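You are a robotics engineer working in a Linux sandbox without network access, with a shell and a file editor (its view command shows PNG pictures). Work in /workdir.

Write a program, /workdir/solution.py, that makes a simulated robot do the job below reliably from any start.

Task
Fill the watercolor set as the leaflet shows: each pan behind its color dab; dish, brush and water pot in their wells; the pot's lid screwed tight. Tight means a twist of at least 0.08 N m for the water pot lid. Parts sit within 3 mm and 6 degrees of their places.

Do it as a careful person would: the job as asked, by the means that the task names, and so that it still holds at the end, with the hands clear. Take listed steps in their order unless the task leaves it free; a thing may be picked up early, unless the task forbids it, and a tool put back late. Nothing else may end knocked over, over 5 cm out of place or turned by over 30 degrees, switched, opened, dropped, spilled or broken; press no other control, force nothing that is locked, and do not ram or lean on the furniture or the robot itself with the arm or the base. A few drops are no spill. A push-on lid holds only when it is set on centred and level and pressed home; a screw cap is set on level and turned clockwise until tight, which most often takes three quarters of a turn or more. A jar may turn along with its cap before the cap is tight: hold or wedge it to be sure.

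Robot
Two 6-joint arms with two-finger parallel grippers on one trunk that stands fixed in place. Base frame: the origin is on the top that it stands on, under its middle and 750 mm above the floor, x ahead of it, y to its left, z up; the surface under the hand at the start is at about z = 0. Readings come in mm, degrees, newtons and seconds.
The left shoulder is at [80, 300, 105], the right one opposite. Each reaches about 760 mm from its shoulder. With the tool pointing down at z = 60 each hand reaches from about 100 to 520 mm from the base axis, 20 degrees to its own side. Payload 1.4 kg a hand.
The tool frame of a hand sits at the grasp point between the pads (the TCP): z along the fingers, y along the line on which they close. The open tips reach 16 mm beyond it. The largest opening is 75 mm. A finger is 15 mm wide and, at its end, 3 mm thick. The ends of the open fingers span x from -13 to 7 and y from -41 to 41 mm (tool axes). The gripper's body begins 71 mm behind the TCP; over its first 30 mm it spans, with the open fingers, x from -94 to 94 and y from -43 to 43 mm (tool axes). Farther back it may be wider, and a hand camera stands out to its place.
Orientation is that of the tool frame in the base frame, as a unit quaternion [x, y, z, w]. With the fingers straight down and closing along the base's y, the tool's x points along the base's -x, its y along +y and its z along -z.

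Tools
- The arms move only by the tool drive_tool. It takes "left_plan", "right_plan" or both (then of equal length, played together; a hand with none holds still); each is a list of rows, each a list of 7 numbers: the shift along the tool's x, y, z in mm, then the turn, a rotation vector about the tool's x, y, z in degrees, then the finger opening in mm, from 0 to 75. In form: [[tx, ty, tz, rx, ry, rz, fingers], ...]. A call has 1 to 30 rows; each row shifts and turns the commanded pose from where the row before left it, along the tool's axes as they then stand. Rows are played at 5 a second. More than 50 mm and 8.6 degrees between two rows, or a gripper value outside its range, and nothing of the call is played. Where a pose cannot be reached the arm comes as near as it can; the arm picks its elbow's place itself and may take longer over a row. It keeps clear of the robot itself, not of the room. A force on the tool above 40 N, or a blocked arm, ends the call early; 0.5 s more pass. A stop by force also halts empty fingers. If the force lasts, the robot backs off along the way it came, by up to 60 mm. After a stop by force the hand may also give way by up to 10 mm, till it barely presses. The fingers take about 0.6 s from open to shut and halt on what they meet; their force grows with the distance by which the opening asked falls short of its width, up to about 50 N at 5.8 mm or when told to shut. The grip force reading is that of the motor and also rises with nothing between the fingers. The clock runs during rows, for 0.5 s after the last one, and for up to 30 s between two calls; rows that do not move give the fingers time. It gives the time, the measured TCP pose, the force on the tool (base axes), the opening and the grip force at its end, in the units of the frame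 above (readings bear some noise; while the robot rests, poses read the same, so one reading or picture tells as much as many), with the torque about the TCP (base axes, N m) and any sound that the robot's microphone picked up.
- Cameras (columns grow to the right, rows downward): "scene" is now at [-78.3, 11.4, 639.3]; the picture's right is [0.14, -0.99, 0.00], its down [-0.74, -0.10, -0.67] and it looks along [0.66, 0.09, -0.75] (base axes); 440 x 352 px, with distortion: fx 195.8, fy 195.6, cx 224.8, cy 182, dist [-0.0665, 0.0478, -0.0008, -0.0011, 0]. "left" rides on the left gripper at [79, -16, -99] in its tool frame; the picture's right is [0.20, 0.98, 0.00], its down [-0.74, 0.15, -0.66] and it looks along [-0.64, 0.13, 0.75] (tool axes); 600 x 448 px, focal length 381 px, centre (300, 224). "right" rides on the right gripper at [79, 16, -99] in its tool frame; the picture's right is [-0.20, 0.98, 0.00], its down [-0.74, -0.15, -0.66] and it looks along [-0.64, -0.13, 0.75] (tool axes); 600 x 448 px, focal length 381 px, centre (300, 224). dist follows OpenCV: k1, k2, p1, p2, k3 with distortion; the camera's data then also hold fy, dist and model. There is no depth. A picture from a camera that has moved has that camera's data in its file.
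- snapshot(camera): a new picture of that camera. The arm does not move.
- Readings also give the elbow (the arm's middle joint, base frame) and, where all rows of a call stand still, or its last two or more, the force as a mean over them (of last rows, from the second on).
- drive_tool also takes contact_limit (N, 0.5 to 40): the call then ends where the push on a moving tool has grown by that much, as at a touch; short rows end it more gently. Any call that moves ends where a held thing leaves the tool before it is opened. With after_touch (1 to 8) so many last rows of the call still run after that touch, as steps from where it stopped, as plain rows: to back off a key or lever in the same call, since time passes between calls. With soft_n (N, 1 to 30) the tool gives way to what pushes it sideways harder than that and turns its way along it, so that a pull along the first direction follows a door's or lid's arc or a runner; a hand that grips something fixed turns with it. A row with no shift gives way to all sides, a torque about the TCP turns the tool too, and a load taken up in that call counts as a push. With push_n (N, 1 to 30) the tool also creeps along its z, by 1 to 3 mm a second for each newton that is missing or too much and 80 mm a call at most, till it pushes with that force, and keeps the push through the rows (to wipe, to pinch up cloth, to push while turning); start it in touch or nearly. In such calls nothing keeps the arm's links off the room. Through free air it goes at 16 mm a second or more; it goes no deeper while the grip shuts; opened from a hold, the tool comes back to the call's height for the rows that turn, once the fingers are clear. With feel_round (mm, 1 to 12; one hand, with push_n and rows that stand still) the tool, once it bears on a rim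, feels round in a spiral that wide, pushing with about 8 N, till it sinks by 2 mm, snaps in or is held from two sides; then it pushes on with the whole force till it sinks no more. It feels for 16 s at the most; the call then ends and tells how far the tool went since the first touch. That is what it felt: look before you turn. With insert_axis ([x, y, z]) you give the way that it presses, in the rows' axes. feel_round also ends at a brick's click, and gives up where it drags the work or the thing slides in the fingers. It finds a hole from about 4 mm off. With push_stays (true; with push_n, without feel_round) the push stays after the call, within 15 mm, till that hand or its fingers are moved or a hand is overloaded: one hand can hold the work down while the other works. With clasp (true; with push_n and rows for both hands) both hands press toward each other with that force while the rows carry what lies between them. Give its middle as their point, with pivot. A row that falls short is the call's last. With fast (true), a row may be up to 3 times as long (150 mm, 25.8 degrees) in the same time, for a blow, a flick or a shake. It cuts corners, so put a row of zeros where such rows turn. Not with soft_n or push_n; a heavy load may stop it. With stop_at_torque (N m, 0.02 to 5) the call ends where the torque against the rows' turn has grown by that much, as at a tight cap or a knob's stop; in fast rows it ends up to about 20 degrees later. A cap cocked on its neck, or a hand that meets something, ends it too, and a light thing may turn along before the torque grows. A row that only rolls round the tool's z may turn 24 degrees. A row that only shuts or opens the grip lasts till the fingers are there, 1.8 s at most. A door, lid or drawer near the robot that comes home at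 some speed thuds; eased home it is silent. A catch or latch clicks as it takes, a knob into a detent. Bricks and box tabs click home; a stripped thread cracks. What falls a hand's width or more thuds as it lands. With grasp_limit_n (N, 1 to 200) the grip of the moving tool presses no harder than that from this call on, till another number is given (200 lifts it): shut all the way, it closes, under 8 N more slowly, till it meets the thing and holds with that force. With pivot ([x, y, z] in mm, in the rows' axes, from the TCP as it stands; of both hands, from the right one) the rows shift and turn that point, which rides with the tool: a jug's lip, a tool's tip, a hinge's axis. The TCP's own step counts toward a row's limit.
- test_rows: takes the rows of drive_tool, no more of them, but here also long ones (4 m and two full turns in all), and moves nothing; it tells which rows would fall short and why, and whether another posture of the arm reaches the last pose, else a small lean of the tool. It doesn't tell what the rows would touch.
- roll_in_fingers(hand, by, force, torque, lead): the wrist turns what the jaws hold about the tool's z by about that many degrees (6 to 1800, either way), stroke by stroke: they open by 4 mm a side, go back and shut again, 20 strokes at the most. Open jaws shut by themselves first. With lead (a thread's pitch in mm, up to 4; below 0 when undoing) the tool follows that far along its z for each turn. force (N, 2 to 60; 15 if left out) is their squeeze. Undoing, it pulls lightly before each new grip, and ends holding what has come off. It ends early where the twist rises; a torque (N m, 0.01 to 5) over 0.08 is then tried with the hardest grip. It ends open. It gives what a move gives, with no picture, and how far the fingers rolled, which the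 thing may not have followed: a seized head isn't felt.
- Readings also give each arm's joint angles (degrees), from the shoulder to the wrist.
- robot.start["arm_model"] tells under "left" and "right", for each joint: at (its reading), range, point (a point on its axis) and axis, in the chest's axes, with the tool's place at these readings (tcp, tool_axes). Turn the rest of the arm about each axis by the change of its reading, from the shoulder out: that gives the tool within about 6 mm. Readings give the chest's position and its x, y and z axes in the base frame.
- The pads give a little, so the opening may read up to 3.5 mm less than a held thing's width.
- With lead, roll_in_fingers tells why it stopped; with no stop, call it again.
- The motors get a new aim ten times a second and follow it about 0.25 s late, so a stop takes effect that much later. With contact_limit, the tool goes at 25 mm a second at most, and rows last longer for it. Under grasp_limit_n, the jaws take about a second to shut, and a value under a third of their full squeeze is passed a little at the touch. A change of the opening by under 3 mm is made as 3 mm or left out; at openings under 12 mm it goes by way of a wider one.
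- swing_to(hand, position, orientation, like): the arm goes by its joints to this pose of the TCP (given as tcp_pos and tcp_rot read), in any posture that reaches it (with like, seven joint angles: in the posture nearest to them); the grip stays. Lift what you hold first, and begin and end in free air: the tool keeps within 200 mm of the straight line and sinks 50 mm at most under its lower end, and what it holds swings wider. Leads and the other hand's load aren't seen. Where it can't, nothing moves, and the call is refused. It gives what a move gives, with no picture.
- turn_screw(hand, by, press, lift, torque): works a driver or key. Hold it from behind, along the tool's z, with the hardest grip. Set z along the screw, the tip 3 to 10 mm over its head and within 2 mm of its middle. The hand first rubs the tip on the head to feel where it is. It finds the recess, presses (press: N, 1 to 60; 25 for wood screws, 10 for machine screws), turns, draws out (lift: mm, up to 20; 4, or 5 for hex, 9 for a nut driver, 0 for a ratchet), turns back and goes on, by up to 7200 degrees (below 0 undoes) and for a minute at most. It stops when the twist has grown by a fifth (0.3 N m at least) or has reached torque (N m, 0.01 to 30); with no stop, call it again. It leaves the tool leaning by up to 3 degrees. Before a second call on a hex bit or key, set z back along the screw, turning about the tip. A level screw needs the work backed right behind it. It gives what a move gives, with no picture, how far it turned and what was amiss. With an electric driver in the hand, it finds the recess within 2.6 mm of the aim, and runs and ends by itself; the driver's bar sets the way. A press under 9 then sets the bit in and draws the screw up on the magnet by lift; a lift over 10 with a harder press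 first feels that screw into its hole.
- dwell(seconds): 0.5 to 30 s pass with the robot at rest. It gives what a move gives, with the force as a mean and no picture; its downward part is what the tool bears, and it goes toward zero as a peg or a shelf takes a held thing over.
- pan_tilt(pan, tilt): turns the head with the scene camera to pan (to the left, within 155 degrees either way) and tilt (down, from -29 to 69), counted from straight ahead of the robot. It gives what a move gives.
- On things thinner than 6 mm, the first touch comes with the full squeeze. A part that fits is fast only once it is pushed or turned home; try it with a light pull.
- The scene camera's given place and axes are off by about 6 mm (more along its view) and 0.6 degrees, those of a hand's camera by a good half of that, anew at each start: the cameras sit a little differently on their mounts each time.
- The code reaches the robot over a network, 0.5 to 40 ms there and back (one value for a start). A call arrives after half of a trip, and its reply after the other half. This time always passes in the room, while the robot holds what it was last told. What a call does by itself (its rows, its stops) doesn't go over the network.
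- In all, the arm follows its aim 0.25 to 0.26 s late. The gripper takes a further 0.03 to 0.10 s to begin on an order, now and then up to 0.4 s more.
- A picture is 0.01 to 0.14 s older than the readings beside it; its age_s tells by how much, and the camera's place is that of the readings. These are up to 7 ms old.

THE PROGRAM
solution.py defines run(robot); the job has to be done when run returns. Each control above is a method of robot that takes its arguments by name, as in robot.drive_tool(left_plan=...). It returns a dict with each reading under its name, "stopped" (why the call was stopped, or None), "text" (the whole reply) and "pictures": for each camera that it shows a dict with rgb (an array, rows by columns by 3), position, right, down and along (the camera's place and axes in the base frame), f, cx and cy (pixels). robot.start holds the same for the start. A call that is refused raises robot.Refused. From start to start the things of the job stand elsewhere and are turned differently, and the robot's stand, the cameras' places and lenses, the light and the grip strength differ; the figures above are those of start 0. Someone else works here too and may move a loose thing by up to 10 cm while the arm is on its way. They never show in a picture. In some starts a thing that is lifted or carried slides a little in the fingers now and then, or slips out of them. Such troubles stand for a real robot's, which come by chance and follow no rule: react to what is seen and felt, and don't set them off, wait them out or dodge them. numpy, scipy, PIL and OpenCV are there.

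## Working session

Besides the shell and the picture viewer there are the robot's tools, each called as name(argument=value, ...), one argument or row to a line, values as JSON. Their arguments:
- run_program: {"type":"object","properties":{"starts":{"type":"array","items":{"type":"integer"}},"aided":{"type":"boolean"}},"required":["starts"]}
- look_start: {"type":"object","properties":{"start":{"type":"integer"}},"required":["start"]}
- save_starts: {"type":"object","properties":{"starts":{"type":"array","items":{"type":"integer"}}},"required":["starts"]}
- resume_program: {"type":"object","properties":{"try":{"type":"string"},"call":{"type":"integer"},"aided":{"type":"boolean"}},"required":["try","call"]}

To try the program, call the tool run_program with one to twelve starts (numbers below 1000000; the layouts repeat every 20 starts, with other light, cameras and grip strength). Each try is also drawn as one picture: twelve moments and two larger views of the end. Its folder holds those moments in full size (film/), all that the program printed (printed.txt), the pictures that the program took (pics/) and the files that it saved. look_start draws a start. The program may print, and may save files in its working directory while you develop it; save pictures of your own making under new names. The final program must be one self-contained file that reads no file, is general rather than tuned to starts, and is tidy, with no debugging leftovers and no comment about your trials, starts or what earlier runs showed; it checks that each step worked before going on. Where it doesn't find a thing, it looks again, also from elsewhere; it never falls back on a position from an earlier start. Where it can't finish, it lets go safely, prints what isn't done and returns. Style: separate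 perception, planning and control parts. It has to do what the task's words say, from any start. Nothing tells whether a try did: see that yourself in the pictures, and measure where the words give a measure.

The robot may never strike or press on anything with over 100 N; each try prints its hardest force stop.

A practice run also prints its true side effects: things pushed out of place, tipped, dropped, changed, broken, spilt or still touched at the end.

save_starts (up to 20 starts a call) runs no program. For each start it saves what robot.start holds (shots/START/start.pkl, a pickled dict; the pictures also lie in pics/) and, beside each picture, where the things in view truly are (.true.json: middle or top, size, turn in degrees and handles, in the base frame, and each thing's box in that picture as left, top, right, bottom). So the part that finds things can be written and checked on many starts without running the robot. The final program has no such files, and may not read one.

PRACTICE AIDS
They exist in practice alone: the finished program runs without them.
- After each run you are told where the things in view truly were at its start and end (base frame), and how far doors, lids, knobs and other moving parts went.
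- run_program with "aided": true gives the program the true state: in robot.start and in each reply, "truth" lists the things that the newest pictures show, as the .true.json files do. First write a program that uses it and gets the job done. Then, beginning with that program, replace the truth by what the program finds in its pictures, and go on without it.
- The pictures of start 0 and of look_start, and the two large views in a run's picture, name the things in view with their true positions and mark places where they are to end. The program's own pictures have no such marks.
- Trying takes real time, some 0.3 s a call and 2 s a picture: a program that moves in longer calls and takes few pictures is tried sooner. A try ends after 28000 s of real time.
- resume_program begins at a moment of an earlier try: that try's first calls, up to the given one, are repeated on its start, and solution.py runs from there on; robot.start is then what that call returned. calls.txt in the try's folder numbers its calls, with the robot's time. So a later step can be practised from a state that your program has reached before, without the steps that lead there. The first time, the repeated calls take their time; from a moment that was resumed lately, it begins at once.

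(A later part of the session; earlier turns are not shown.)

```bash
cd /workdir; cat src/p4*.py
```

```text
# ======================================================================================
# Perception: the parts
# ======================================================================================

def turned_around(rotations, step, span=360):
    """Each of these rotations, followed by turns about the vertical."""
    return [turn((0, 0, yaw)) @ rotation for rotation in rotations for yaw in range(0, span, step)]


class Shape:
    """A part's form in its own frame, whose origin is the middle of its underside."""
    name = ""
    half, height, rounding = (0.0, 0.0), 0.0, 0.0  # an upright box whose upright edges are rounded
    symmetry = 1                                   # how many turns about z leave the part as it is
    axis = None                                    # the axis about which a turn doesn't show, if any
    grip_height, grip_force = 0.0, 20.0            # where and how hard the fingertips take it
    patch, tint_share = 40, 0.4                    # a patch this wide shows at least this share of its tint
    play = spread([1.5] * 3, [2.5] * 3)            # how far it may lie off when it is about in its seat

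    def __init__(self):
        self.round = self.rounding > 0
        self.corners = (cylinder_corners(self.rounding, 0, self.height) if self.round
                        else box_corners(self.half, 0, self.height))
        self.middle = UP * self.height / 2
        self.turns = [flat_pose(0, 0, 0, 360 * k / self.symmetry) for k in range(self.symmetry)]
        self.upright = [np.eye(3)] if self.round else turned_around([np.eye(3)], 15, 360 // self.symmetry)
        self.unusual = turned_around([turn((0, tilt, 0)) for tilt in (14, 26, 38)], 45) if self.round else []

    def edges(self, eye):
        raise NotImplementedError

    def tinted(self, tone):
        """Which of these colors (logarithms of their ratio to the board's) the part may have."""
        raise NotImplementedError

    def guesses(self, cells):
        """Lists of (place, rotation) to try for a patch of tinted cells: the usual poses first."""
        return [[(cells.mean(axis=0), rotation) for rotation in group] for group in (self.upright, self.unusual)]

    def rest_height(self, rotation, middles):
        """How high the part's middle lies over each of these places when the part touches the ground."""
        points = np.vstack([(self.corners - self.middle) * (share, share, 1) for share in (1, 0.7, 0.35)]) @ rotation.T
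        x, y = (np.asarray(middles)[..., None, k] + points[:, k] for k in (0, 1))
        return np.max(ground_height(x, y) - points[:, 2], axis=-1)

    def nearest_turn(self, frame, other):
        """Of the poses that look like frame, the one that is turned least against other."""
        return max((frame @ step for step in self.turns), key=lambda option: np.sum(option[:3, :3] * other[:3, :3]))

    def apart(self, first, second):
        """Distance and angle between two poses, as far as they can be told apart."""
        distance = np.linalg.norm(place_points(first, self.middle) - place_points(second, self.middle))
        if self.axis is None:
            return distance, apart(self.nearest_turn(first, second), second)[1]
        return distance, angle_between(first[:3, self.axis], second[:3, self.axis])

    def at(self, middle, rotation):
        return pose(middle - rotation @ self.middle, rotation)

    def resting_on_ray(self, picture, pixel, rotation):
        """The nearest pose with this rotation that touches the ground and has its middle at this pixel."""
        middles = picture.on_plane(pixel, np.arange(65.0, 0, -1)[:, None])
        heights = self.rest_height(rotation, middles)
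        first = np.argmax(heights >= middles[:, 2])
        return self.at(picture.on_plane(pixel, min(heights[first], middles[first, 2] + 1)), rotation)


def whitish(tone):
    return (tone.min(axis=-1) > 0.25) & (np.abs(tone[..., 0] - tone[..., 2] - 0.12) < 0.25)


class Pan(Shape):
    name, half, height, symmetry, grip_height = "pan", (16.0, 11.0), 14.0, 2, 9.5
    patch, tint_share = 36, 0.07
    RIM, PAINT = rectangle_edges((0, 0), half, 13.5, -WHITER, 3), rectangle_edges((0, 0), (14.7, 9.7), 13.85, WHITER, 3)

    def __init__(self):
        super().__init__()
        self.unusual = (turned_around([turn((22, 0, 0)), turn((0, 22, 0))], 15)
                        + turned_around([turn((90, 0, 0)), turn((0, 90, 0))], 15, 180))

    def edges(self, eye):
        outline = box_silhouette(self.half, 0.3, 13.5, eye, ANY_CHANGE, 4)
        if unit(eye - UP * self.height)[2] < 0.2:
            return outline
        grazed = (eye[2] - self.height) / (eye @ eye) < 1 / 300  # the far rim is then too thin to be seen
        rims = [rim.select(rim.outward @ unit(eye) > (-0.35 if grazed else -1)) for rim in (self.RIM, self.PAINT)]
        return Edges.join([outline.select((outline.points[:, 2] < 13) | grazed), *rims])

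    def tinted(self, tone):
        return whitish(tone)


class Dish(Shape):
    name, half, height, rounding, symmetry, grip_height = "dish", (26.0, 26.0), 15.0, 26.0, 24, 9.0
    axis = 2
    INSIDE = ring_edges((0, 0), 22.9, 14.3, BRIGHTER, 20)

    def edges(self, eye):
        return Edges.join([cylinder_silhouette(25.95, 0.8, 14.2, eye, ANY_CHANGE, 44), self.INSIDE])

    def tinted(self, tone):
        return whitish(tone)


class Lid(Shape):
    name, half, height, rounding, symmetry, grip_height = "lid", (16.5, 16.5), 12.0, 16.5, 24, 5.0
    axis, grip_force = 2, 35.0
    patch, tint_share = 26, 0.5
    TOP = ring_edges((0, 0), 16.27, 11.15, -BRIGHTER, 30)

    def edges(self, eye):
        outline = cylinder_silhouette(16.47, 0.25, 11.45, eye, ANY_CHANGE, 44)
        return Edges.join([outline, self.TOP.select((self.TOP.outward @ unit(eye) > 0.3) & (eye[2] > 30))])

    def tinted(self, tone):
        return (tone[..., 1] < -0.12) & (tone[..., 0] - tone[..., 1] > 0.05) & (np.ptp(tone, axis=-1) < 0.35)


class Pot(Shape):
    name, half, height, symmetry, grip_height = "water pot", (18.0, 18.0), 41.0, 4, 21.0
    tint_share = 0.33
    SHOULDER, NECK_RADIUS = 31.0, 12.4
    BODY, NECK = Solid(box_corners(half, 0, SHOULDER), -0.5), Solid(cylinder_corners(NECK_RADIUS, SHOULDER, 41), 0.5)
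    MOUTH = Edges.join([ring_edges((0, 0), 9.4, 40.2, BRIGHTER, 22), ring_edges((0, 0), 12.4, 40.2, ANY_CHANGE, 16)])

    def __init__(self):
        super().__init__()
        self.unusual = turned_around([turn((0, tilt, 0)) for tilt in (25, 65, 90, 115)], 15)

    def edges(self, eye):
        body = box_silhouette(self.half, 0, self.SHOULDER, eye, ANY_CHANGE, 3)
        neck = cylinder_silhouette(self.NECK_RADIUS, self.SHOULDER, self.height, eye, ANY_CHANGE, 16)
        neck = self.MOUTH if unit(eye - UP * self.height)[2] > 0.25 else neck.select(neck.points[:, 2] > self.SHOULDER)
        return Edges.join([body.select(in_sight(body.points, eye, [self.NECK])),
                           neck.select(in_sight(neck.points, eye, [self.BODY]))])

    def tinted(self, tone):
        red, green, blue = np.moveaxis(tone, -1, 0)
        return (green - red > 0.02) & (blue - red > 0.12) & (np.abs(blue - green - 0.17) < 0.13)


class Brush(Shape):
    """Lies along its x axis, with the hairs toward +x."""
    name, half, height, grip_height = "brush", (70.0, 4.0), 8.0, 3.5
    axis, tint_share = 0, 0.13
    play = spread([0.6, 4, 0.5], [0.5] * 3)
    FROM_SHAFT = pose((0, 0, 4), turn((0, 90, 0)))

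    def guesses(self, cells):
        along = np.r_[cv2.fitLine(cells[:, :2].astype(np.float32), cv2.DIST_HUBER, 0, 0.1, 0.01)[:2, 0], 0]
        yaw = np.degrees(np.arctan2(along[1], along[0]))
        rotations = [turn((0, 0, yaw + extra)) for extra in (-3, 0, 3, 177, 180, 183)]
        return [[(cells.mean(axis=0) + rotation[:, 0] * offset, rotation)
                 for rotation in rotations for offset in (-20, 0, 20, 40, 60)]]

    def edges(self, eye):
        eye = place_points(inverse(self.FROM_SHAFT), eye)
        pieces = [cone_sides((3.8, 3.8), (-70, 30), eye, YELLOWER, 24),
                  cone_sides((3.9, 3.4), (30, 52), eye, ANY_CHANGE, 4),
                  cone_sides((3.1, 0.5), (58, 70), eye, ANY_CHANGE, 3)]
        for z, radius, change in ((-69.7, 3.8, -YELLOWER), (30, 4.0, BRIGHTER), (52.1, 3.4, -WHITER)):
            ring = ring_edges((0, 0), radius, z, change, 16)
            facing = ring.outward @ unit(eye * (1, 1, 0)) * (-1 if eye[2] < z < 0 else 1)
            pieces.append(ring._replace(outward=np.tile(UP, (16, 1))).select(facing > 0.6))
        return Edges.join(pieces).placed(self.FROM_SHAFT)

    def unrolled(self, frame):
        """The same pose of the shaft, with the frame's y axis level."""
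        aside = unit(np.cross(UP, frame[:3, 0]))
        return self.at(place_points(frame, self.middle), np.c_[frame[:3, 0], aside, np.cross(frame[:3, 0], aside)])

    def tinted(self, tone):
        return (tone[..., 2] - tone[..., 0] > 0.17) & (tone[..., 2] - tone[..., 1] > 0.2) & (tone[..., 1] < 0.35)


PAN, DISH, BRUSH, POT, LID = Pan(), Dish(), Brush(), Pot(), Lid()


class Ground:
    """A picture laid onto the work area, cell by cell, with its colors measured against the board's."""
    CELL, LEVEL, RANGE = 2.0, 20.0, 320.0
    POINTS = np.stack(np.meshgrid(np.arange(-220, 165, CELL), np.arange(-560, 560, CELL), [LEVEL], indexing="ij"),
                      axis=-1)[:, :, 0]

    def __init__(self, picture, board_color):
        self.picture = picture
        points = self.POINTS.reshape(-1, 3)
        shown = np.linalg.norm(points - picture.eye, axis=1) < self.RANGE
        shown[shown] = picture.shows(points[shown])
        self.shown = shown.reshape(self.POINTS.shape[:2])
        picture.blockers.append(HOLDER_SOLID)
        self.pixels = picture.project(self.POINTS)
        colors = sample(picture.rgb, self.pixels)
        behind = picture.on_plane(self.pixels, BOARD_TOP)[..., :2] - BOARD_MIDDLE
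        beyond = (np.abs(behind) - BOARD_HALF).max(axis=-1)
        on_mat = self.shown & (beyond < -10) & ((np.abs(self.POINTS[..., :2]) - HOLDER_HALF).max(axis=-1) > 25)
        self.board_color = np.median(colors[on_mat], axis=0) if on_mat.sum() > 500 else board_color
        self.tones = self.tone(colors)
        brightness = cv2.GaussianBlur(self.tones.mean(axis=-1), (0, 0), 0.8)
        rough = cv2.morphologyEx(brightness, cv2.MORPH_GRADIENT, np.ones((3, 3))) > 0.1
        rough &= (beyond > 16) & (cv2.erode(self.shown.astype(np.uint8), np.ones((7, 7))) > 0)
        rough = (cv2.dilate(rough.astype(np.uint8), np.ones((7, 7))) > 0) & (behind[..., 0] < BOARD_HALF[0])
        self.notable = (beyond < -3) | rough

    def tone(self, colors):
        return np.log((colors + 10) / (self.board_color + 10)).astype(np.float32)

    def covered_by(self, corners, margin):
        """The cells that a convex body hides."""
        feet = (self.picture.on_plane(self.picture.project(corners), self.LEVEL) - self.POINTS[0, 0]) / self.CELL
        hull = cv2.convexHull(feet[:, 1::-1].round().clip(-2000, 2000).astype(np.int32))
        mask = cv2.fillConvexPoly(np.zeros(self.shown.shape, np.uint8), hull, 1)
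        return cv2.polylines(mask, [hull], True, 1, int(2 * margin / self.CELL) + 1) > 0

    def hide(self, corners):
        """Takes a known body out of the search, along with what lies behind it."""
        self.shown &= ~self.covered_by(corners, 2)
        self.picture.blockers.append(Solid(corners, 0.5))

    def search(self, shape):
        """Yields the poses of the parts of this shape that the picture shows."""
        tinted = shape.tinted(self.tones) & (self.notable | (shape not in (PAN, DISH)))
        for _ in range(24 if shape is PAN else 6):
            tinted &= self.shown
            share, around = (cv2.blur(tinted.astype(np.float32), (int(size * shape.patch / self.CELL),) * 2)
                             for size in (1, 2.2))
            if share.max() < shape.tint_share:
                return
            salience = np.where(share < shape.tint_share, -1, share - around * (shape is LID))
            peak = self.POINTS[np.unravel_index(salience.argmax(), share.shape)]
            near = np.linalg.norm(self.POINTS - peak, axis=-1) < 0.75 * shape.patch
            found = self._identify(shape, self.POINTS[near & tinted])
            if found is None:
                tinted &= ~near
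            else:
                yield found
                self.hide(place_points(found, shape.corners))

    def _identify(self, shape, cells):
        picture = self.picture
        radius = (0.6 if shape is DISH else 0.35) * shape.patch * picture.focal / np.linalg.norm(cells[0] - picture.eye)
        rival = 0.0  # an unusual pose has to fit clearly better than the usual ones did
        for group in shape.guesses(cells):
            ranked = []
            for place, rotation in group:
                guess = shape.resting_on_ray(picture, picture.project(place), rotation)
                edges = shape.edges(place_points(inverse(guess), picture.eye)).placed(guess)
                shift, score = picture.best_shift(edges, radius, 2.5)
                ranked.append((score / np.sqrt(len(edges.points)), picture.project(place) + shift, rotation))
            ranked.sort(key=lambda guess: -guess[0])
            fits = [fit_resting(picture, shape, shape.resting_on_ray(picture, *guess[1:])) for guess in ranked[:4]]
            fits += [fit_resting(picture, shape, fit.pose) for fit in fits if fit.support > 0.5 and fit.pose[2, 2] < 0.995]
            good = [fit for fit in fits if self.bears_out(shape, fit) and fit.support > rival]
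            if good:
                return max(good, key=lambda fit: (fit.support - 0.5) * fit.count).pose
            rival = 0.1 + max([fit.support for fit in fits], default=0)
        return None

    def bears_out(self, shape, fit, expected=None):
        """Whether a fit is well supported, shows enough of the part and has the part's tint. An unusual pose
        takes more proof, one that was expected less."""
        eye = place_points(inverse(fit.pose), self.picture.eye)
        care = 0.0 if fit.pose[2, 2] > 0.99 else 0.05 if shape is POT else 0.1
        least_count = ((0.7 if expected is None else 0.5) + care) * len(shape.edges(eye).points)
        if expected is not None and np.all(np.less(shape.apart(fit.pose, expected), (4, 6))):
            care = care / 2 - 0.06
        if fit.support < 0.7 + care or fit.weakest < 0.38 + care or fit.count < least_count:
            return False
        if shape is PAN and np.abs(fit.pose[2, :3]).max() < 0.99 and unit(eye)[2] < 0.4:
            return False
        return self.has_tint(shape, fit.pose)

    def has_tint(self, shape, frame):
        covered = self.covered_by(place_points(frame, shape.corners), 0) & self.shown
        return shape.tinted(self.tones[covered]).sum() > 0.5 * shape.tint_share * covered.sum()

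    def paint(self, frame, half):
        """The tone of a flat patch that lies in this frame's xy plane, or None if it is hidden."""
        grid = np.array(list(itertools.product(*[np.linspace(-h, h, 6) for h in half], [0.0])))
        facing = unit(self.picture.eye - frame[:3, 3]) @ frame[:3, 2] > 0.3
        color = self.picture.color_at(place_points(frame, grid)) if facing else None
        return None if color is None else self.tone(color)


def fit_part(picture, shape, guess, deviations, reaches=(8, 4, 2)):
    """Fits a shape whose middle may be shifted and turned by so much from where the guess has it."""
    def model(eye):
        edges = shape.edges(eye + shape.middle)
        return edges._replace(points=edges.points - shape.middle)

    fit = fit_edges([(picture, model)], guess @ pose(shape.middle), deviations, reaches)
    return fit._replace(pose=fit.pose @ pose(-shape.middle))


def fit_resting(picture, shape, guess):
    """Fits a shape freely, then prefers the pose that lies flat on the ground if it fits as well."""
    free = fit_part(picture, shape, guess, spread([6, 6, 4], [7, 7, 10]), (10, 8, 4, 2))
    if shape is BRUSH:  # so thin that a picture hardly tells its distance
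        frame = BRUSH.unrolled(free.pose)
        pixel = picture.project(place_points(frame, shape.middle))
        free = free._replace(pose=shape.resting_on_ray(picture, pixel, frame[:3, :3]))
    lowest = np.abs(free.pose[2, :3]).argmax()
    lean = np.cross(free.pose[:3, lowest] * np.sign(free.pose[2, lowest]), UP)
    if np.linalg.norm(lean) > 0.2:
        return free
    level = turn(unit(lean) * np.degrees(np.arcsin(np.linalg.norm(lean)))) @ free.pose[:3, :3]
    middle = place_points(free.pose, shape.middle)
    start = shape.resting_on_ray(picture, picture.project(middle), level)
    if abs(place_points(start, shape.middle)[2] - middle[2]) > 9:
        return free
    flat = fit_part(picture, shape, start, spread([4, 4, 0.3], [0.3, 0.3, 6]), (4, 2))
    return flat if flat.support > free.support - 0.08 else free
```

```bash
cd /workdir; cat src/p5*.py; cat src/p7*.py
```

```text
# ======================================================================================
# Perception: what lies where
# ======================================================================================

class Tone:
    """A color that is averaged over pictures; close and steep views count most."""

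    def __init__(self):
        self.total, self.weight = np.zeros(3), 0.0

    def add(self, ground, frame, half):
        tone = ground.paint(frame, half)
        if tone is not None:
            view = (ground.picture.eye - frame[:3, 3]) / 200
            weight = (view @ frame[:3, 2] / (view @ view)) ** 4
            self.total, self.weight = self.total + weight * tone, self.weight + weight

    def differs_from(self, other):
        if not (self.weight and other.weight):
            return 1.0
        first, second = (np.exp(0.7 * tone.total / tone.weight) for tone in (self, other))
        change = first / first.mean() - second / second.mean()
        return float(np.hypot(np.linalg.norm(change), 0.7 * np.log(first.mean() / second.mean())))


@dataclass(eq=False)
class Part:
    shape: Shape
    pose: np.ndarray
    range: float = np.inf  # from how far a picture has confirmed the pose
    paint: Tone = field(default_factory=Tone)

    @property
    def confirmed(self):
        return self.range < np.inf

    @property
    def middle(self):
        return place_points(self.pose, self.shape.middle)

    @property
    def corners(self):
        return place_points(self.pose, self.shape.corners)


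@dataclass(eq=False)
class Seat:
    """Where a part belongs, and how deep it sinks in there."""
    name: str
    shape: Shape
    goal: np.ndarray
    depth: float
    travel: float = 0.0  # how much of the depth it has to be screwed down
    base: "Seat" = None  # the seat that has to be filled first
    dab: Tone = field(default_factory=Tone)

    @property
    def landing(self):
        return shifted(self.goal, UP * self.travel)

    def holds(self, frame):
        distance, angle = self.shape.apart(frame, self.goal)
        return distance < 2.3 and angle < 4.0

    def bears(self, frame):
        """Whether a part with this pose rests on the seat, be it screwed down or not."""
        offset = place_points(frame, self.shape.middle) - place_points(self.landing, self.shape.middle)
        return np.hypot(*offset[:2]) < 3 and -self.travel - 3 < offset[2] < 2.5 and self.shape.apart(frame, self.goal)[1] < 6


def make_seats():
    """The seats in the leaflet's order."""
    def well(name, shape, middle, depth, yaw=0):
        return Seat(name, shape, flat_pose(*middle, HOLDER_TOP - depth, yaw), depth)

    seats = [well(f"pan {k % 6 + 1} of the {('back', 'front')[k // 6]} row", PAN, middle, PAN_WELL_DEPTH)
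             for k, middle in enumerate(PAN_WELLS)]
    seats += [well("dish", DISH, DISH_WELL, DISH_WELL_DEPTH), well("brush", BRUSH, BRUSH_WELL, BRUSH_WELL_DEPTH, -90),
              well("water pot", POT, POT_WELL, POT_WELL_DEPTH)]
    pot = seats[-1]
    return seats + [Seat("lid", LID, shifted(pot.goal, UP * (POT.height - LID_DEPTH)), LID_DEPTH, LID_TRAVEL, pot)]


class Scene:
    """The parts that lie about or sit in their seats, as last seen."""
    SURE_RANGE = 270  # a part that is in full view this near is either recognized or gone

    def __init__(self):
        self.seats = make_seats()
        self.parts = []
        self.carried = []
        self.lost = []  # places where a part was last known to be

    def all_of(self, shape):
        return [part for part in self.parts + self.carried if part.shape is shape]

    def is_missing(self, shape):
        return len(self.all_of(shape)) < sum(seat.shape is shape for seat in self.seats)

    def forget(self, part):
        self.parts.remove(part)
        self.lost.append(part.middle)

    def take(self, part):
        self.parts.remove(part)
        self.carried.append(part)

    def put(self, part, expected):
        self.carried.remove(part)
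        self.parts.append(part)
        part.pose, part.range = expected, np.inf

    def part_for(self, seat):
        """The part that belongs in this seat, or None if it hasn't been found."""
        parts = self.all_of(seat.shape)
        if seat.shape is not PAN or not parts:
            return min(parts, key=lambda part: np.linalg.norm(part.middle), default=None)
        seats = [other for other in self.seats if other.shape is PAN]
        costs = np.array([[other.dab.differs_from(part.paint) ** 2 for part in parts] for other in seats])
        return {seats[i]: parts[j] for i, j in zip(*linear_sum_assignment(costs))}.get(seat)

    def seat_for(self, part):
        return max(self.seats, key=lambda seat: (self.part_for(seat) is part, seat.shape is part.shape))

    def is_filled(self, seat):
        part = self.part_for(seat)
        return part is not None and part.confirmed and seat.holds(part.pose)

    def in_the_way(self, seat, part):
        """Another part that lies on the seat, or None."""
        middle, reach = seat.goal[:3, 3], np.abs(seat.goal[:2, :2] @ seat.shape.half) + 1
        for other in self.parts:
            points = np.vstack([other.corners + share * (other.middle - other.corners) for share in (0.15, 0.5, 1)])
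            over = (np.abs(points - middle)[:, :2] < reach).all(axis=1) & (points[:, 2] > middle[2])
            if other is not part and over.any() and not self.seat_for(other).holds(other.pose):
                return other
        return None

    def solids(self, margin):
        return [HOLDER_SOLID] + [Solid(part.corners, margin) for part in self.parts]

    def observe(self, ground):
        """Brings the known parts up to date with a picture, and takes in those that are new in it."""
        eye, confirmed = ground.picture.eye, list(self.carried)
        for part in sorted(self.parts, key=lambda part: np.linalg.norm(part.middle - eye)):
            if self._check(ground, part):
                confirmed.append(part)
            if part in self.parts:
                ground.hide(part.corners)
        for shape in (POT, DISH, LID, PAN, BRUSH):
            for found in ground.search(shape):
                part = Part(shape, found)
                self._read_paint(ground, part)
                unseen = [other for other in self.all_of(shape) if other not in confirmed]
                if unseen and not self.is_missing(shape):  # the one most like it may have been moved here
                    min(unseen, key=lambda other: other.paint.differs_from(part.paint)).range = np.inf
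                self.parts.append(part)
                confirmed.append(part)
        for seat in self.seats:
            if seat.shape is PAN:
                seat.dab.add(ground, shifted(seat.goal, (DAB_OFFSET, 0, seat.depth)), np.multiply(DAB_HALF, 0.6))

    def _check(self, ground, part):
        """Measures a known part anew if the picture shows it well; forgets it if it is gone."""
        picture, shape = ground.picture, part.shape
        distance = np.linalg.norm(part.middle - picture.eye)
        points = shape.edges(place_points(inverse(part.pose), picture.eye)).placed(part.pose).points
        points = points[points[:, 2] > ground_height(*part.middle[:2]) - 1]
        share = picture.shows(points).mean() if len(points) and distance < Ground.RANGE else 0
        if share < 0.6:
            return False
        found = self._seated(ground, shape, part.pose)
        if found is None:
            fit = fit_resting(picture, shape, part.pose)
            if not ground.bears_out(shape, fit, part.pose):
                plain_view = share > 0.75 and distance < min(self.SURE_RANGE, part.range + 80)
                if plain_view and not (fit.support > 0.55 and ground.has_tint(shape, fit.pose)):
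                    self.forget(part)
                return False
            found = fit.pose
        if distance < part.range + 30:
            part.pose, part.range = found, distance
        self._read_paint(ground, part)
        return True

    def _seated(self, ground, shape, frame):
        """The part's pose if the picture shows it in the seat near this pose, else None."""
        for seat in self.seats:
            if seat.shape is shape and shape.apart(frame, seat.goal)[0] < 12:
                goal = shape.nearest_turn(seat.goal, frame)
                fit = fit_part(ground.picture, shape, goal, shape.play, (10, 6, 3, 2)[shape is not BRUSH:])
                if fit.support > 0.7 and fit.count > 20 and ground.has_tint(shape, goal):
                    if seat.holds(fit.pose):
                        return goal
                    if shape is BRUSH:
                        return fit.pose
        return None

    @staticmethod
    def _read_paint(ground, part):
        if part.shape is PAN:
            part.paint.add(ground, part.pose @ pose(UP * PAN.height), (11, 6.5))


# ======================================================================================
# Control: one arm
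# ======================================================================================

class Setback(Exception):
    """A step did not work; the job looks at the scene again and goes on from there."""


class Arm:
    """Drives one arm by true tool poses in the set frame, and takes calibrated pictures with its camera."""

    def __init__(self, robot, hand, base):
        self.robot, self.hand = robot, hand
        self.chain = Chain(robot.start["arm_model"][hand], np.array(robot.start["chest position"]))
        self.calibration = Calibration(self.chain, base)
        self._read(robot.start)
        self.aim, self.opening = self.reading, self.gap
        self.load, self.held = None, None  # the part in the fingers, and its pose in the tool frame
        self.lens = robot.start["pictures"][hand]
        axes = Rotation.from_matrix(np.array([self.lens[name] for name in ("right", "down", "along")]).T).as_matrix()
        self.mount = inverse(self.reading) @ pose(self.lens["position"], axes)
        self.board_color = np.array([90.0, 100.0, 95.0])
        self.foot = place_points(base, self.chain.foot * (1, 1, 0))
        side = np.sign(self.chain.foot[1])
        outward = side * np.degrees(np.arcsin(np.clip((300 - side * self.foot[1]) / 220, 0.1, 0.9)))
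        self.parking = flat_pose(*self.foot, outward) @ pose((220, 0, 130), pointing_down(0, 5))
        inward = np.degrees(np.arctan2(-self.foot[1], -self.foot[0])) / 2
        self._midway = flat_pose(*self.foot, inward) @ pose((330, 0, 55), pointing_down(inward / -2, 5))
        self.fixes = 0  # how many pictures have calibrated the arm
        self.barred = []  # tool poses that have not worked
        self._rough = inverse(base), np.eye(4)
        self._fell_short = False

    def _read(self, reply):
        hand = self.hand
        self.reading = pose(reply[f"{hand}_tcp_pos"], Rotation.from_quat(reply[f"{hand}_tcp_rot"]).as_matrix())
        self.gap = reply[f"{hand}_finger_gap"]
        self.force, self.torque = np.array(reply[f"{hand}_wrist_force"]), np.array(reply[f"{hand}_ft_torque"])

    @property
    def tool(self):
        return self.calibration.true_pose(self.reading)

    @property
    def yaw(self):
        return np.degrees(np.arctan2(-self.tool[1, 0], -self.tool[0, 0]))

    def room(self, tools):
        """By about how many degrees each of a stack of tool poses keeps within the arm's reach."""
        room = self.chain.solve(self._rough[0] @ tools @ self._rough[1])[1]
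        for barred in self.barred:
            distances = np.linalg.norm(tools[..., :3, 3] - barred[:3, 3], axis=-1)
            chords = np.linalg.norm(tools[..., :3, :3] - barred[:3, :3], axis=(-2, -1))
            room = np.minimum(room, distances / 2 + 25 * chords - 8)
        return room

    def within_reach(self, tools):
        """These tool poses, each shifted and tilted a little where that brings it within reach."""
        tools, steps = np.array(tools), np.diag([4, 4, 0, 1.5, 1.5, 0])
        for _ in range(15):
            for index in np.flatnonzero(self.room(tools) < 1):
                options = np.array([nudged(tools[index], step) for step in (*steps, *-steps)])
                tools[index] = options[self.room(options).argmax()]
        return tools

    def joints_for(self, tools):
        return self.chain.solve(self._rough[0] @ tools @ self._rough[1])[0]

    def tool_for(self, joints):
        return inverse(self._rough[0]) @ self.chain.forward(joints)[0] @ inverse(self._rough[1])

    def drive(self, aims, opening=None, step=30.0, swing=8.0, **options):
        """Commands the arm through these readings and lets it come to rest; tells whether it got through."""
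        self.opening = float(np.clip(self.opening if opening is None else opening, 0, FULL_OPENING))
        rows, before = [], self.reading
        for aim in aims:
            twist = twist_between(self.aim, aim)
            count = int(np.ceil(max(np.linalg.norm(twist[:3]) / step, np.linalg.norm(twist[3:]) / swing, 0.01)))
            for _ in range(count):
                axes = self.aim[:3, :3]
                rows.append([*map(float, np.r_[twist[:3] @ axes, twist[3:] @ axes] / count), self.opening])
                self.aim = nudged(self.aim, twist / count)
        rows.append([0.0] * 6 + [self.opening])
        for some in np.array_split(rows, int(np.ceil(len(rows) / 30))):
            reply = self.robot.drive_tool(**{f"{self.hand}_plan": some.tolist()}, **options)
            self._read(reply)
            self._fell_short = "out of reach" in reply["text"]
            if reply["stopped"] or self._fell_short:
                self.aim = self.reading
                break
        self.calibration.moved(apart(before, self.reading)[0] + 3 * apart(before, self.reading)[1])
        return not reply["stopped"]

    def follow(self, tools, opening=None, **options):
        """Moves the tool through these true poses; tells whether nothing stopped it."""
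        free = self.drive([self.calibration.reading_for(tool) for tool in tools], opening, **options)
        if self.load and not self.has_load():
            raise Setback(f"the {self.load.shape.name} has slipped out of the fingers")
        if self._fell_short and np.any(np.greater(apart(self.tool, tools[-1]), 4)):
            self.barred.append(tools[-1])
            raise Setback(f"the {self.hand} arm cannot reach there")
        return free

    def trust_reading(self, share):
        """Takes this share of the present lag for lasting, so that later commands make up for it."""
        self.aim = nudged(self.aim, share * twist_between(self.aim, self.reading))

    def settle(self, tool, distance=1.2, angle=0.8, **options):
        """Corrects the soft arm's lag until the tool is this near to the pose."""
        for _ in range(3):
            if np.all(np.less(apart(self.tool, tool), (distance, angle))):
                break
            if apart(self.aim, self.calibration.reading_for(tool))[0] < 0.1:
                self.trust_reading(0.7)
            if not self.follow([tool], **options):
                break

    def ease_load(self, frames):
        """Brings the load exactly to the first of these poses, then slowly through the others."""
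        first, *others = np.array(frames) @ inverse(self.held)
        self.settle(first)
        self.follow(others, step=2.5, swing=3.0)

    def grip(self, force):
        self.drive([], 0, grasp_limit_n=force)

    def snapshot(self):
        return self.robot.snapshot(camera=self.hand)["pictures"][self.hand]

    def calibrate_mount(self):
        """Finds the camera's place on the hand from the fingers' outlines at several openings."""
        shots = [(self.lens, self.robot.start[f"{self.hand}_finger_gap"])]
        for opening in (70, 50, Lookouts.GAP):
            self.drive([], opening)
            shots.append((self.snapshot(), self.gap))
        self.mount = find_mount(shots, self.mount)

    def picture(self, solids):
        """A picture with its true camera pose, and whether that agrees with the landmarks not hidden by the solids."""
        tool = self.tool
        picture = Picture(self.snapshot(), tool @ self.mount)

        def block_with_hand(load_too):
            pieces = [(piece, 1.2) for piece in finger_pieces(self.load_width() if self.load else self.gap)]
            if self.load and load_too:
                pieces.append((place_points(self.held, self.load.shape.corners), 3.0))
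            picture.blockers = [Solid(place_points(tool, corners), margin) for corners, margin in pieces]

        block_with_hand(True)
        fit = locate(picture, self.calibration.doubt(self.reading), solids)
        located = fit.support > 0.68 and fit.count >= 25 if self.fixes > 2 else fit.support > 0.78 and fit.count >= 120
        if located:
            self.fixes += 1
            self.calibration.learn(self.reading, inverse(fit.pose) @ tool, fit.information)
            self._rough = self.calibration.rough_reading(self._midway)
            tool = inverse(fit.pose) @ tool
            picture.camera = tool @ self.mount
        block_with_hand(False)
        return picture, located or (self.fixes > 2 and (fit.count < 40 or fit.support > 0.55))

    def measure_load(self, picture):
        """Finds how the load lies in the fingers; it can slide along their faces and turn between them."""
        shape, tool = self.load.shape, picture.camera @ inverse(self.mount)
        axes = np.kron(np.eye(2), tool[:3, :3])
        fast, slid = (fit_part(picture, shape, tool @ self.held, axes @ deviations @ axes.T, reaches)
                      for deviations, reaches in ((spread([0.25] * 3, [0.5] * 3), (4, 2)),
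                                                  (spread([3, 0.8, 3], [1.5, 8, 2]), (16, 12, 8, 4, 2))))
        fit = fast if fast.support > slid.support - 0.04 else slid
        if fit.support > 0.6:
            self.held = inverse(tool) @ fit.pose
        return fit

    def has_load(self):
        return self.load is not None and self.gap > max(self.load_width() - 6, 3)

    @property
    def load_pose(self):
        return self.tool @ self.held

    def load_width(self):
        return np.ptp(place_points(self.held, self.load.shape.corners)[:, 1])
```

```bash
cd /workdir; cat src/p6*.py
```

```text
# ======================================================================================
# Planning
# ======================================================================================

class Block(NamedTuple):
    """An obstacle: a box about a frame's origin whose upright edges may be rounded."""
    frame: np.ndarray
    half: tuple
    rounding: float = 0.0

    @staticmethod
    def upright(middle, half, top):
        return Block(pose((*middle, 0)), (*half, top))

    @staticmethod
    def around(part):
        shape = part.shape
        return Block(part.pose @ pose(shape.middle), (*shape.half, shape.height / 2), shape.rounding)

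    def distances(self, points):
        beyond = np.abs((points - self.frame[:3, 3]) @ self.frame[:3, :3]) - self.half
        x, y, z = beyond[..., 0] + self.rounding, beyond[..., 1] + self.rounding, beyond[..., 2]
        level = np.hypot(x.clip(0), y.clip(0)) + np.minimum(np.maximum(x, y), 0) - self.rounding
        return np.hypot(level.clip(0), z.clip(0)) + np.minimum(np.maximum(level, z), 0)


FLOOR = [Block(pose((0, 0, -100)), (2000, 2000, 100)), Block.upright(BOARD_MIDDLE, BOARD_HALF, BOARD_TOP),
         Block.upright((0, 0), HOLDER_HALF, HOLDER_TOP), Block.upright((0, 0), HOLDER_HALF + 8, BOARD_TOP + 9)]
RESTS = [Block.upright((REST_MIDDLE[0], side * (REST_HALF[1] - 4)), (REST_HALF[0], 4), REST_TOP) for side in (1, -1)]
LEAFLET = Block(pose((LEAFLET_FOOT, 0, 0), turn((0, LEAFLET_LEAN, 0))) @ pose((100, 0, 0)), (100, 2000, 300))
TIP = np.array([-0.5, 0.0, 14.5])  # where the fingertips press on a part, in the tool frame


def hand_points(gap):
    """Points on the outside of a hand with this opening, in the tool frame."""
    depths, *columns = np.array(FINGER_SECTIONS[::-1]).T
    points = []
    for z in (16, 11, 5, -3, -12, -30, -50):
        far, inner, outer = (np.interp(z, depths, column) for column in columns)
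        xs = np.linspace(far, FINGER_NEAR_X, int((FINGER_NEAR_X - far) / (6 if z > 0 else 14)) + 2)
        points += itertools.product(xs, np.outer((1, -1), gap / 2 + np.array([inner, outer])).ravel(), [z])
    points += itertools.product(np.linspace(-94, 94, 7), (-43, -15, 15, 43), [-71])
    points += itertools.product((-125, 100), (-45, 0, 45), (-130, -200))
    return np.array(points, float)


def load_points(shape, held):
    """Points on the outside of a part that has this pose in the tool frame."""
    shares = np.linspace(0, 1, 7 if shape is BRUSH else 2, endpoint=False)
    return place_points(held, np.vstack([shape.middle + (shape.corners - shape.middle) * (1 - share, 1, 1)
                                         for share in shares]))


def clearance(tools, points, blocks):
    """For each of a stack of tool poses, how far these points of the tool frame keep from the blocks."""
    result = np.full(len(tools), 60.0)
    span = np.linalg.norm(points, axis=1).max()
    for block in blocks:
        near = np.flatnonzero(block.distances(tools[:, :3, 3]) < (span if block is LEAFLET else 150))
        for some in np.array_split(near, 1 + len(near) // 2000):
            placed = points @ tools[some, :3, :3].transpose(0, 2, 1) + tools[some, None, :3, 3]
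            result[some] = np.minimum(result[some], block.distances(placed).min(axis=1))
    return result


class Grips(NamedTuple):
    """Ways to hold a shape, by closing axis and by pitch about that axis."""
    tools: np.ndarray  # the tool's poses in the part's frame
    widths: list

    @staticmethod
    def of(shape):
        axes = [(np.eye(3), 2 * shape.half[1])]
        if shape is BRUSH:
            axes.append((turn((0, 0, 180)), 2 * shape.half[1]))
        if shape is PAN:
            axes += [(turn((0, 0, 90)), 2 * shape.half[0]), (turn((90, 0, 0)), shape.height)]
        tools = [[pose(UP * (shape.height / 2 if axis[2, 1] > 0.5 else shape.grip_height), axis @ pointing_down(0, pitch))
                  @ pose(-TIP) for pitch in range(0, 360, 10)] for axis, _ in axes]
        return Grips(np.array(tools), [width for _, width in axes])


class Move(NamedTuple):
    """One pick and place: the part's poses before and after, and the tool's pose in its frame."""
    arm: "Arm"
    start: np.ndarray
    grip: np.ndarray
    width: float
    target: np.ndarray
    rest: np.ndarray  # where the part comes to rest at a stopover; None if the target is its seat


class Planner:
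    HOVER, PICK_SLACK, RELEASE_SLACK = 38.0, 13.0, 5.0
    STOPOVER_COST = 3.0
    LID_OPENING = 2 * LID.half[1] + 14

    def __init__(self, scene, arms):
        self.scene, self.arms = scene, arms

    def obstacles(self, arm, ignore=()):
        """What the hand has to keep clear of, besides the floor."""
        blocks = [Block.around(part) for part in self.scene.parts if part not in ignore] + RESTS + [LEAFLET]
        for other in self.arms:
            blocks.append(Block.upright(other.foot[:2], (40, 105), 22))
            if other is not arm:
                blocks.append(Block(other.parking @ pose((0, 0, -120)), (130, 70, 150)))
        return blocks

    def _costs(self, arm, tools, gap, others, blocks, steepest=50):
        """How awkward each tool pose is for this arm; others are shifts (set and tool axes) to be reached too."""
        shape, tools = tools.shape[:-2], tools.reshape(-1, 4, 4)
        tilts = np.degrees(np.arccos(np.clip(-tools[:, 2, 2], -1, 1)))
        open_ = np.flatnonzero(tilts <= steepest + 1)
        room = np.min([arm.room(shifted(tools[open_], outer) @ inner) for outer, inner in others], axis=0)
        open_, room = open_[room > 2], room[room > 2]
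        points = hand_points(gap)
        beside, below = clearance(tools[open_], points, blocks), clearance(tools[open_], points, FLOOR)
        cost = (tilts[open_] / 28) ** 2 + 2 * (1 - room / 14).clip(0) ** 2 + 3 * (1 - beside / 7).clip(0) ** 2
        costs = np.full(len(tools), np.inf)
        costs[open_] = np.where((beside > 0.4) & (below > -3.5), cost + 0.4 * (2.5 - below).clip(0), np.inf)
        return costs.reshape(shape)

    def _grip_costs(self, part, frames, seat=None):
        """Costs by frame, arm, closing axis and pitch of holding the part there, and its best turn for each."""
        grips, turns = Grips.of(part.shape), np.array(part.shape.turns)
        others = [(0, np.eye(4)), (UP * (seat.depth - seat.travel + 18 if seat else 25), np.eye(4)), (0, pose(-UP * self.HOVER))]
        slack, steepest = (self.RELEASE_SLACK, 0 if seat.shape is LID else 30) if seat else (self.PICK_SLACK, 50)
        costs = np.array([[self._costs(arm, (frames[:, None] @ turns)[:, :, None] @ tools, width + slack, others,
                                       self.obstacles(arm, [part]), steepest)
                           for tools, width in zip(*grips)] for arm in self.arms]).transpose(2, 0, 1, 4, 3)
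        return costs.min(axis=-1), costs.argmin(axis=-1)

    def _stopovers(self, part):
        """Poses in which the part may be set down on free parts of the board."""
        shape, rotations = part.shape, turned_around([np.eye(3)], 15, 360 // part.shape.symmetry)
        if part.pose[2, 2] < 0.7 and not shape.round:
            lying = [turn((0, 90, 0))] + ([turn((90, 0, 0))] if shape is PAN else [])
            rotations += turned_around(lying, 15)
        spots = np.array(list(itertools.product((-65, -15, 35, 85), (-300, -240, -190, 190, 240, 300), [20])), float)
        blocks = [Block.around(other) for other in self.scene.parts if other is not part] + FLOOR[2:]
        free = np.min([block.distances(spots) for block in blocks], axis=0) > np.hypot(*shape.half) + 14
        return np.array([shape.at(np.r_[spot[:2], shape.rest_height(rotation, spot)], rotation)
                         for spot in spots[free] for rotation in rotations]).reshape(-1, 4, 4)

    def move(self, part, seat, busy):
        """The first move of the cheapest way to bring a part to its seat, or None. busy is the arm in use."""
        grips, turns = Grips.of(part.shape), part.shape.turns
        (pick,), (pick_turns,) = self._grip_costs(part, part.pose[None])
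        (place,), (place_turns,) = self._grip_costs(part, seat.landing[None], seat)
        pick = pick + np.array([0.0 if arm is busy else 0.3 for arm in self.arms])[:, None, None]
        onward = place
        stops = self._stopovers(part) if (pick + place).min() > self.STOPOVER_COST + 1 else []
        if len(stops):
            take, stop_turns = self._grip_costs(part, stops)
            slips = (0,) if part.pose[2, 2] > 0.7 else (0, 1, -1, 2, -2)  # set down askew, it rocks onto its face
            leave = np.array([np.roll(take, -slip, axis=-1) + 0.7 * abs(slip) for slip in slips])
            for _ in range(3):
                values = (take + onward).min(axis=(1, 2, 3)) + self.STOPOVER_COST
                by_stop = leave + values[:, None, None, None]
                onward = np.minimum(place, by_stop.min(axis=(0, 1)))
        choice = side, axis, pitch = np.unravel_index((pick + onward).argmin(), pick.shape)
        if not np.isfinite(pick[choice] + onward[choice]):
            return None
        grip, target, rest = grips.tools[axis, pitch], seat.landing @ turns[place_turns[choice]], None
        if onward[choice] < place[choice]:
            slip, stop = np.unravel_index(by_stop[(..., *choice)].argmin(), by_stop.shape[:2])
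            pitch = (pitch + slips[slip]) % grips.tools.shape[1]
            rest = stops[stop] @ turns[stop_turns[stop, side, axis, pitch]]
            target = rest @ grips.tools[axis, pitch] @ inverse(grip)
        return Move(self.arms[side], part.pose @ turns[pick_turns[choice]], grip, grips.widths[axis], target, rest)

    def widest_opening(self, arm, tool, part, width, most):
        """The widest opening, up to most beyond the part's width, at which the fingers keep off the neighbours."""
        for slack in np.arange(most, self.RELEASE_SLACK, -2):
            gap = min(width + slack, FULL_OPENING)
            if clearance(tool[None], hand_points(gap), self.obstacles(arm, [part]))[0] > slack / 4:
                return gap
        return width + self.RELEASE_SLACK

    def route(self, arm, goal, gap):
        """Tool poses from where the hand is to goal, as low as the things in the way allow."""
        start = arm.tool
        first, last = arm.joints_for(start), arm.joints_for(goal)
        shares = np.linspace(0, 1, 2 + int(max(apart(start, goal)[0] / 20, np.abs(last - first).max() / 7)))[:, None]
        tools = np.array([arm.tool_for(joints) for joints in first + shares * (last - first)])
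        tools[0], tools[-1] = start, goal
        line = start[:3, 3] + shares * (goal[:3, 3] - start[:3, 3]) - arm.foot
        radii = np.linalg.norm(line[:, :2], axis=1, keepdims=True)
        line[:, :2] *= np.maximum(min(radii[0, 0], radii[-1, 0], 230) / radii, 1)
        tools[:, :3, 3] = line + arm.foot

        points = hand_points(max(gap, arm.gap))
        if arm.load:
            points = np.vstack([points, load_points(arm.load.shape, arm.held)])
        blocks = [Block.around(part) for part in self.scene.parts] + FLOOR + RESTS
        blocks += [Block.upright(part.middle[:2], (125, 125), part.corners[:, 2].max())  # it may have been moved
                   for part in self.scene.parts if ground_height(*part.middle[:2]) < HOLDER_TOP]
        lifts = np.arange(0, 100, 4.0)
        free = np.array([clearance(shifted(tools, UP * lift), points, blocks) for lift in lifts]) > 7
        heights = tools[:, 2, 3] + lifts[free.argmax(axis=0)]
        heights = np.max([np.r_[heights[1:], 0], heights, np.r_[0, heights[:-1]]], axis=0)
        tools[:, 2, 3] = np.minimum(np.maximum.accumulate(heights), np.maximum.accumulate(heights[::-1])[::-1])
        return arm.within_reach([*tools, goal])

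    def spot_for_load(self, arm):
        """A pose on the board in which the hand can set down its load as it holds it, or None."""
        frames = (self._stopovers(arm.load)[:, None] @ np.array(arm.load.shape.turns)).reshape(-1, 4, 4)
        tools, others = frames @ inverse(arm.held), [(0, np.eye(4)), (UP * 25, np.eye(4)), (0, pose(-UP * self.HOVER))]
        costs = self._costs(arm, tools, arm.load_width() + self.PICK_SLACK, others, self.obstacles(arm), 60)
        costs += np.abs(arm.joints_for(tools) - arm.joints_for(arm.tool)).max(axis=-1) / 100
        return frames[costs.argmin()] if np.isfinite(costs).any() else None

    def ways_in(self, arm, seat, target):
        """The corners (or edges) with which the load can dip into its seat, the easiest first."""
        ways = [(0, 1), (0, -1), (1, 0), (-1, 0)] if seat.shape.round else list(itertools.product((1, -1), repeat=2))
        ease = {}
        for signs in ways:
            tools = np.array(self.entry(seat, target, signs)) @ inverse(arm.held)
            room = arm.room(tools).min()
            beside = clearance(tools, hand_points(arm.load_width()), self.obstacles(arm) + FLOOR).min()
            if room > -1 and beside > -5:
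                ease[signs] = min(room, 10) / 10 + min(beside, 2) / 4
        return sorted(ease, key=ease.get, reverse=True)

    @staticmethod
    def brush_entry(target):
        """Poses of the brush on its way into its slot: the handle's end dips in and slides against the slot's
        end. The fingers are wider than the slot, so the brush falls the last bit."""
        end = BRUSH.half[0] * X_AXIS
        return [target @ pose((-push, 0, height) - end, turn((0, -lean, 0))) @ pose(end)
                for push, height, lean in ((-2.5, 10, 3.7), (-2.5, 1, 3.7), (4, 1, 3.7), (2.5, 0.3, 1.2))]

    @staticmethod
    def entry(seat, target, signs):
        """Poses of a part on its way into a close-fitting seat: one corner (or edge) dips in first, slides
        against the wall, and guides the rest in."""
        shape, slack, dip = seat.shape, 2.8, 3.3
        low = np.r_[np.multiply(signs, shape.half), 0]
        runs = np.multiply(shape.half, 1 if shape.round else 2) - (0 if shape.round else slack)
        slopes = np.degrees(np.arctan(3.6 / runs)) * signs
        lean = np.array([-slopes[1], slopes[0], 0])

        def station(push, height, share):
            return target @ pose(low + np.r_[np.multiply(push, signs), height], turn(share * lean)) @ pose(-low)

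        return [station(-slack, seat.depth + 5, 1), station(-slack, seat.depth - dip, 1), station(4.5, seat.depth - dip, 1),
                station(3.5, seat.depth - dip - 1.5, 0.4), station(1.5, -0.5, 0), station(0, -1.5, 0)]

    def stroke(self, arm, seat):
        """The widest run of yaws, in clockwise order, through which the hand can turn the seated lid."""
        fitting = []
        for yaw in range(180, -180, -6):
            tools = np.array([self.lid_grip(seat, yaw, height) for height in (0, seat.travel + 4)])
            fitting.append((yaw, arm.room(tools).min() > 3 and abs(arm.joints_for(tools[0])[5]) < 80
                            and clearance(tools, hand_points(FULL_OPENING), [LEAFLET]).min() > 10))
        runs = [[yaw for yaw, _ in run] for fits, run in itertools.groupby(fitting, lambda pair: pair[1]) if fits]
        return max(runs, key=len, default=[])

    @staticmethod
    def lid_grip(seat, yaw, height):
        return pose(seat.goal[:3, 3] + UP * (LID.grip_height + height), pointing_down(yaw)) @ pose(-TIP)


class Lookouts:
    """The poses from which an arm can look at the work area, and the cells that each of them shows."""
    GAP = 30.0
    CELLS = np.array(list(itertools.product(np.arange(-185, 150, 20), np.arange(-520, 521, 20), [Ground.LEVEL])))
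    ON_HOLDER = (np.abs(CELLS[:, :2]) < HOLDER_HALF).all(axis=1)
    LIKELIHOOD = np.where((np.abs(CELLS[:, :2] - BOARD_MIDDLE) < BOARD_HALF).all(axis=1), 1.0, 0.15)

    def __init__(self, arm, planner):
        tools = []
        for x, y, z in itertools.product(range(-140, 141, 35), range(-480, 481, 40), (100, 125)):
            heading = np.degrees(np.arctan2(y - arm.foot[1], x - arm.foot[0]))
            tools += [pose((x, y, z), pointing_down(heading + yaw, pitch))
                      for yaw in (-50, 0, 50) for pitch in ((-20, -8, 5) if z == 100 else (0, 15))]
        tools = np.array(tools)
        tools = tools[arm.room(tools) > 8]
        self.tools = tools[clearance(tools, hand_points(self.GAP), planner.obstacles(arm)) > 30]
        self.arm, self.joints = arm, arm.joints_for(self.tools)

        lens = Picture(arm.lens, arm.mount)
        clear = np.zeros(lens.size[::-1], np.uint8)
        clear[1:lens.BODY_ROW, 1:-1] = 1
        for piece in finger_pieces(self.GAP):
            cv2.fillConvexPoly(clear, cv2.convexHull(lens.project(piece).clip(-999, 1999).astype(np.int32)), 0)
        margins = cv2.distanceTransform(clear, cv2.DIST_L2, 3)
        local = (self.CELLS - self.tools[:, None, :3, 3]) @ self.tools[:, :3, :3]
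        ranges = np.linalg.norm(local - lens.eye, axis=-1)
        self.shows = (sample(margins, lens.project(local).clip(-5, 999))[..., 0] * ranges / lens.focal > 24) & (ranges < 285)
        self.nearness = 200 / ranges

    @classmethod
    def near(cls, place, radius):
        """Weights that fall off with a cell's distance from this place."""
        return np.exp(-(np.linalg.norm(cls.CELLS[:, :2] - place[:2], axis=1) / radius) ** 2)

    def around_holder(self, count):
        """High lookouts that show much of the holder, each in a posture unlike those before."""
        shown = (self.shows @ self.ON_HOLDER.astype(float)) * (self.tools[:, 2, 3] > 110)
        chosen, good = [shown.argmax()], np.flatnonzero(shown > 0.6 * shown.max())
        while len(chosen) < count:
            unlike = np.linalg.norm(self.joints[good, None] - self.joints[chosen], axis=2).min(axis=1)
            chosen.append(good[(unlike * shown[good]).argmax()])
        return chosen

    def worths(self, weights, tried):
        """How much weight each lookout shows, less for a far view, a long way and one like those tried."""
        ways = np.abs(self.joints - self.arm.joints_for(self.arm.tool)).max(axis=1)
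        fresh = np.linalg.norm(self.tools[:, None, :3, 3] - self.tools[tried, :3, 3], axis=2).min(axis=1, initial=99) > 60
        return (self.shows * self.nearness) @ weights * fresh / (1 + ways / 200)
```

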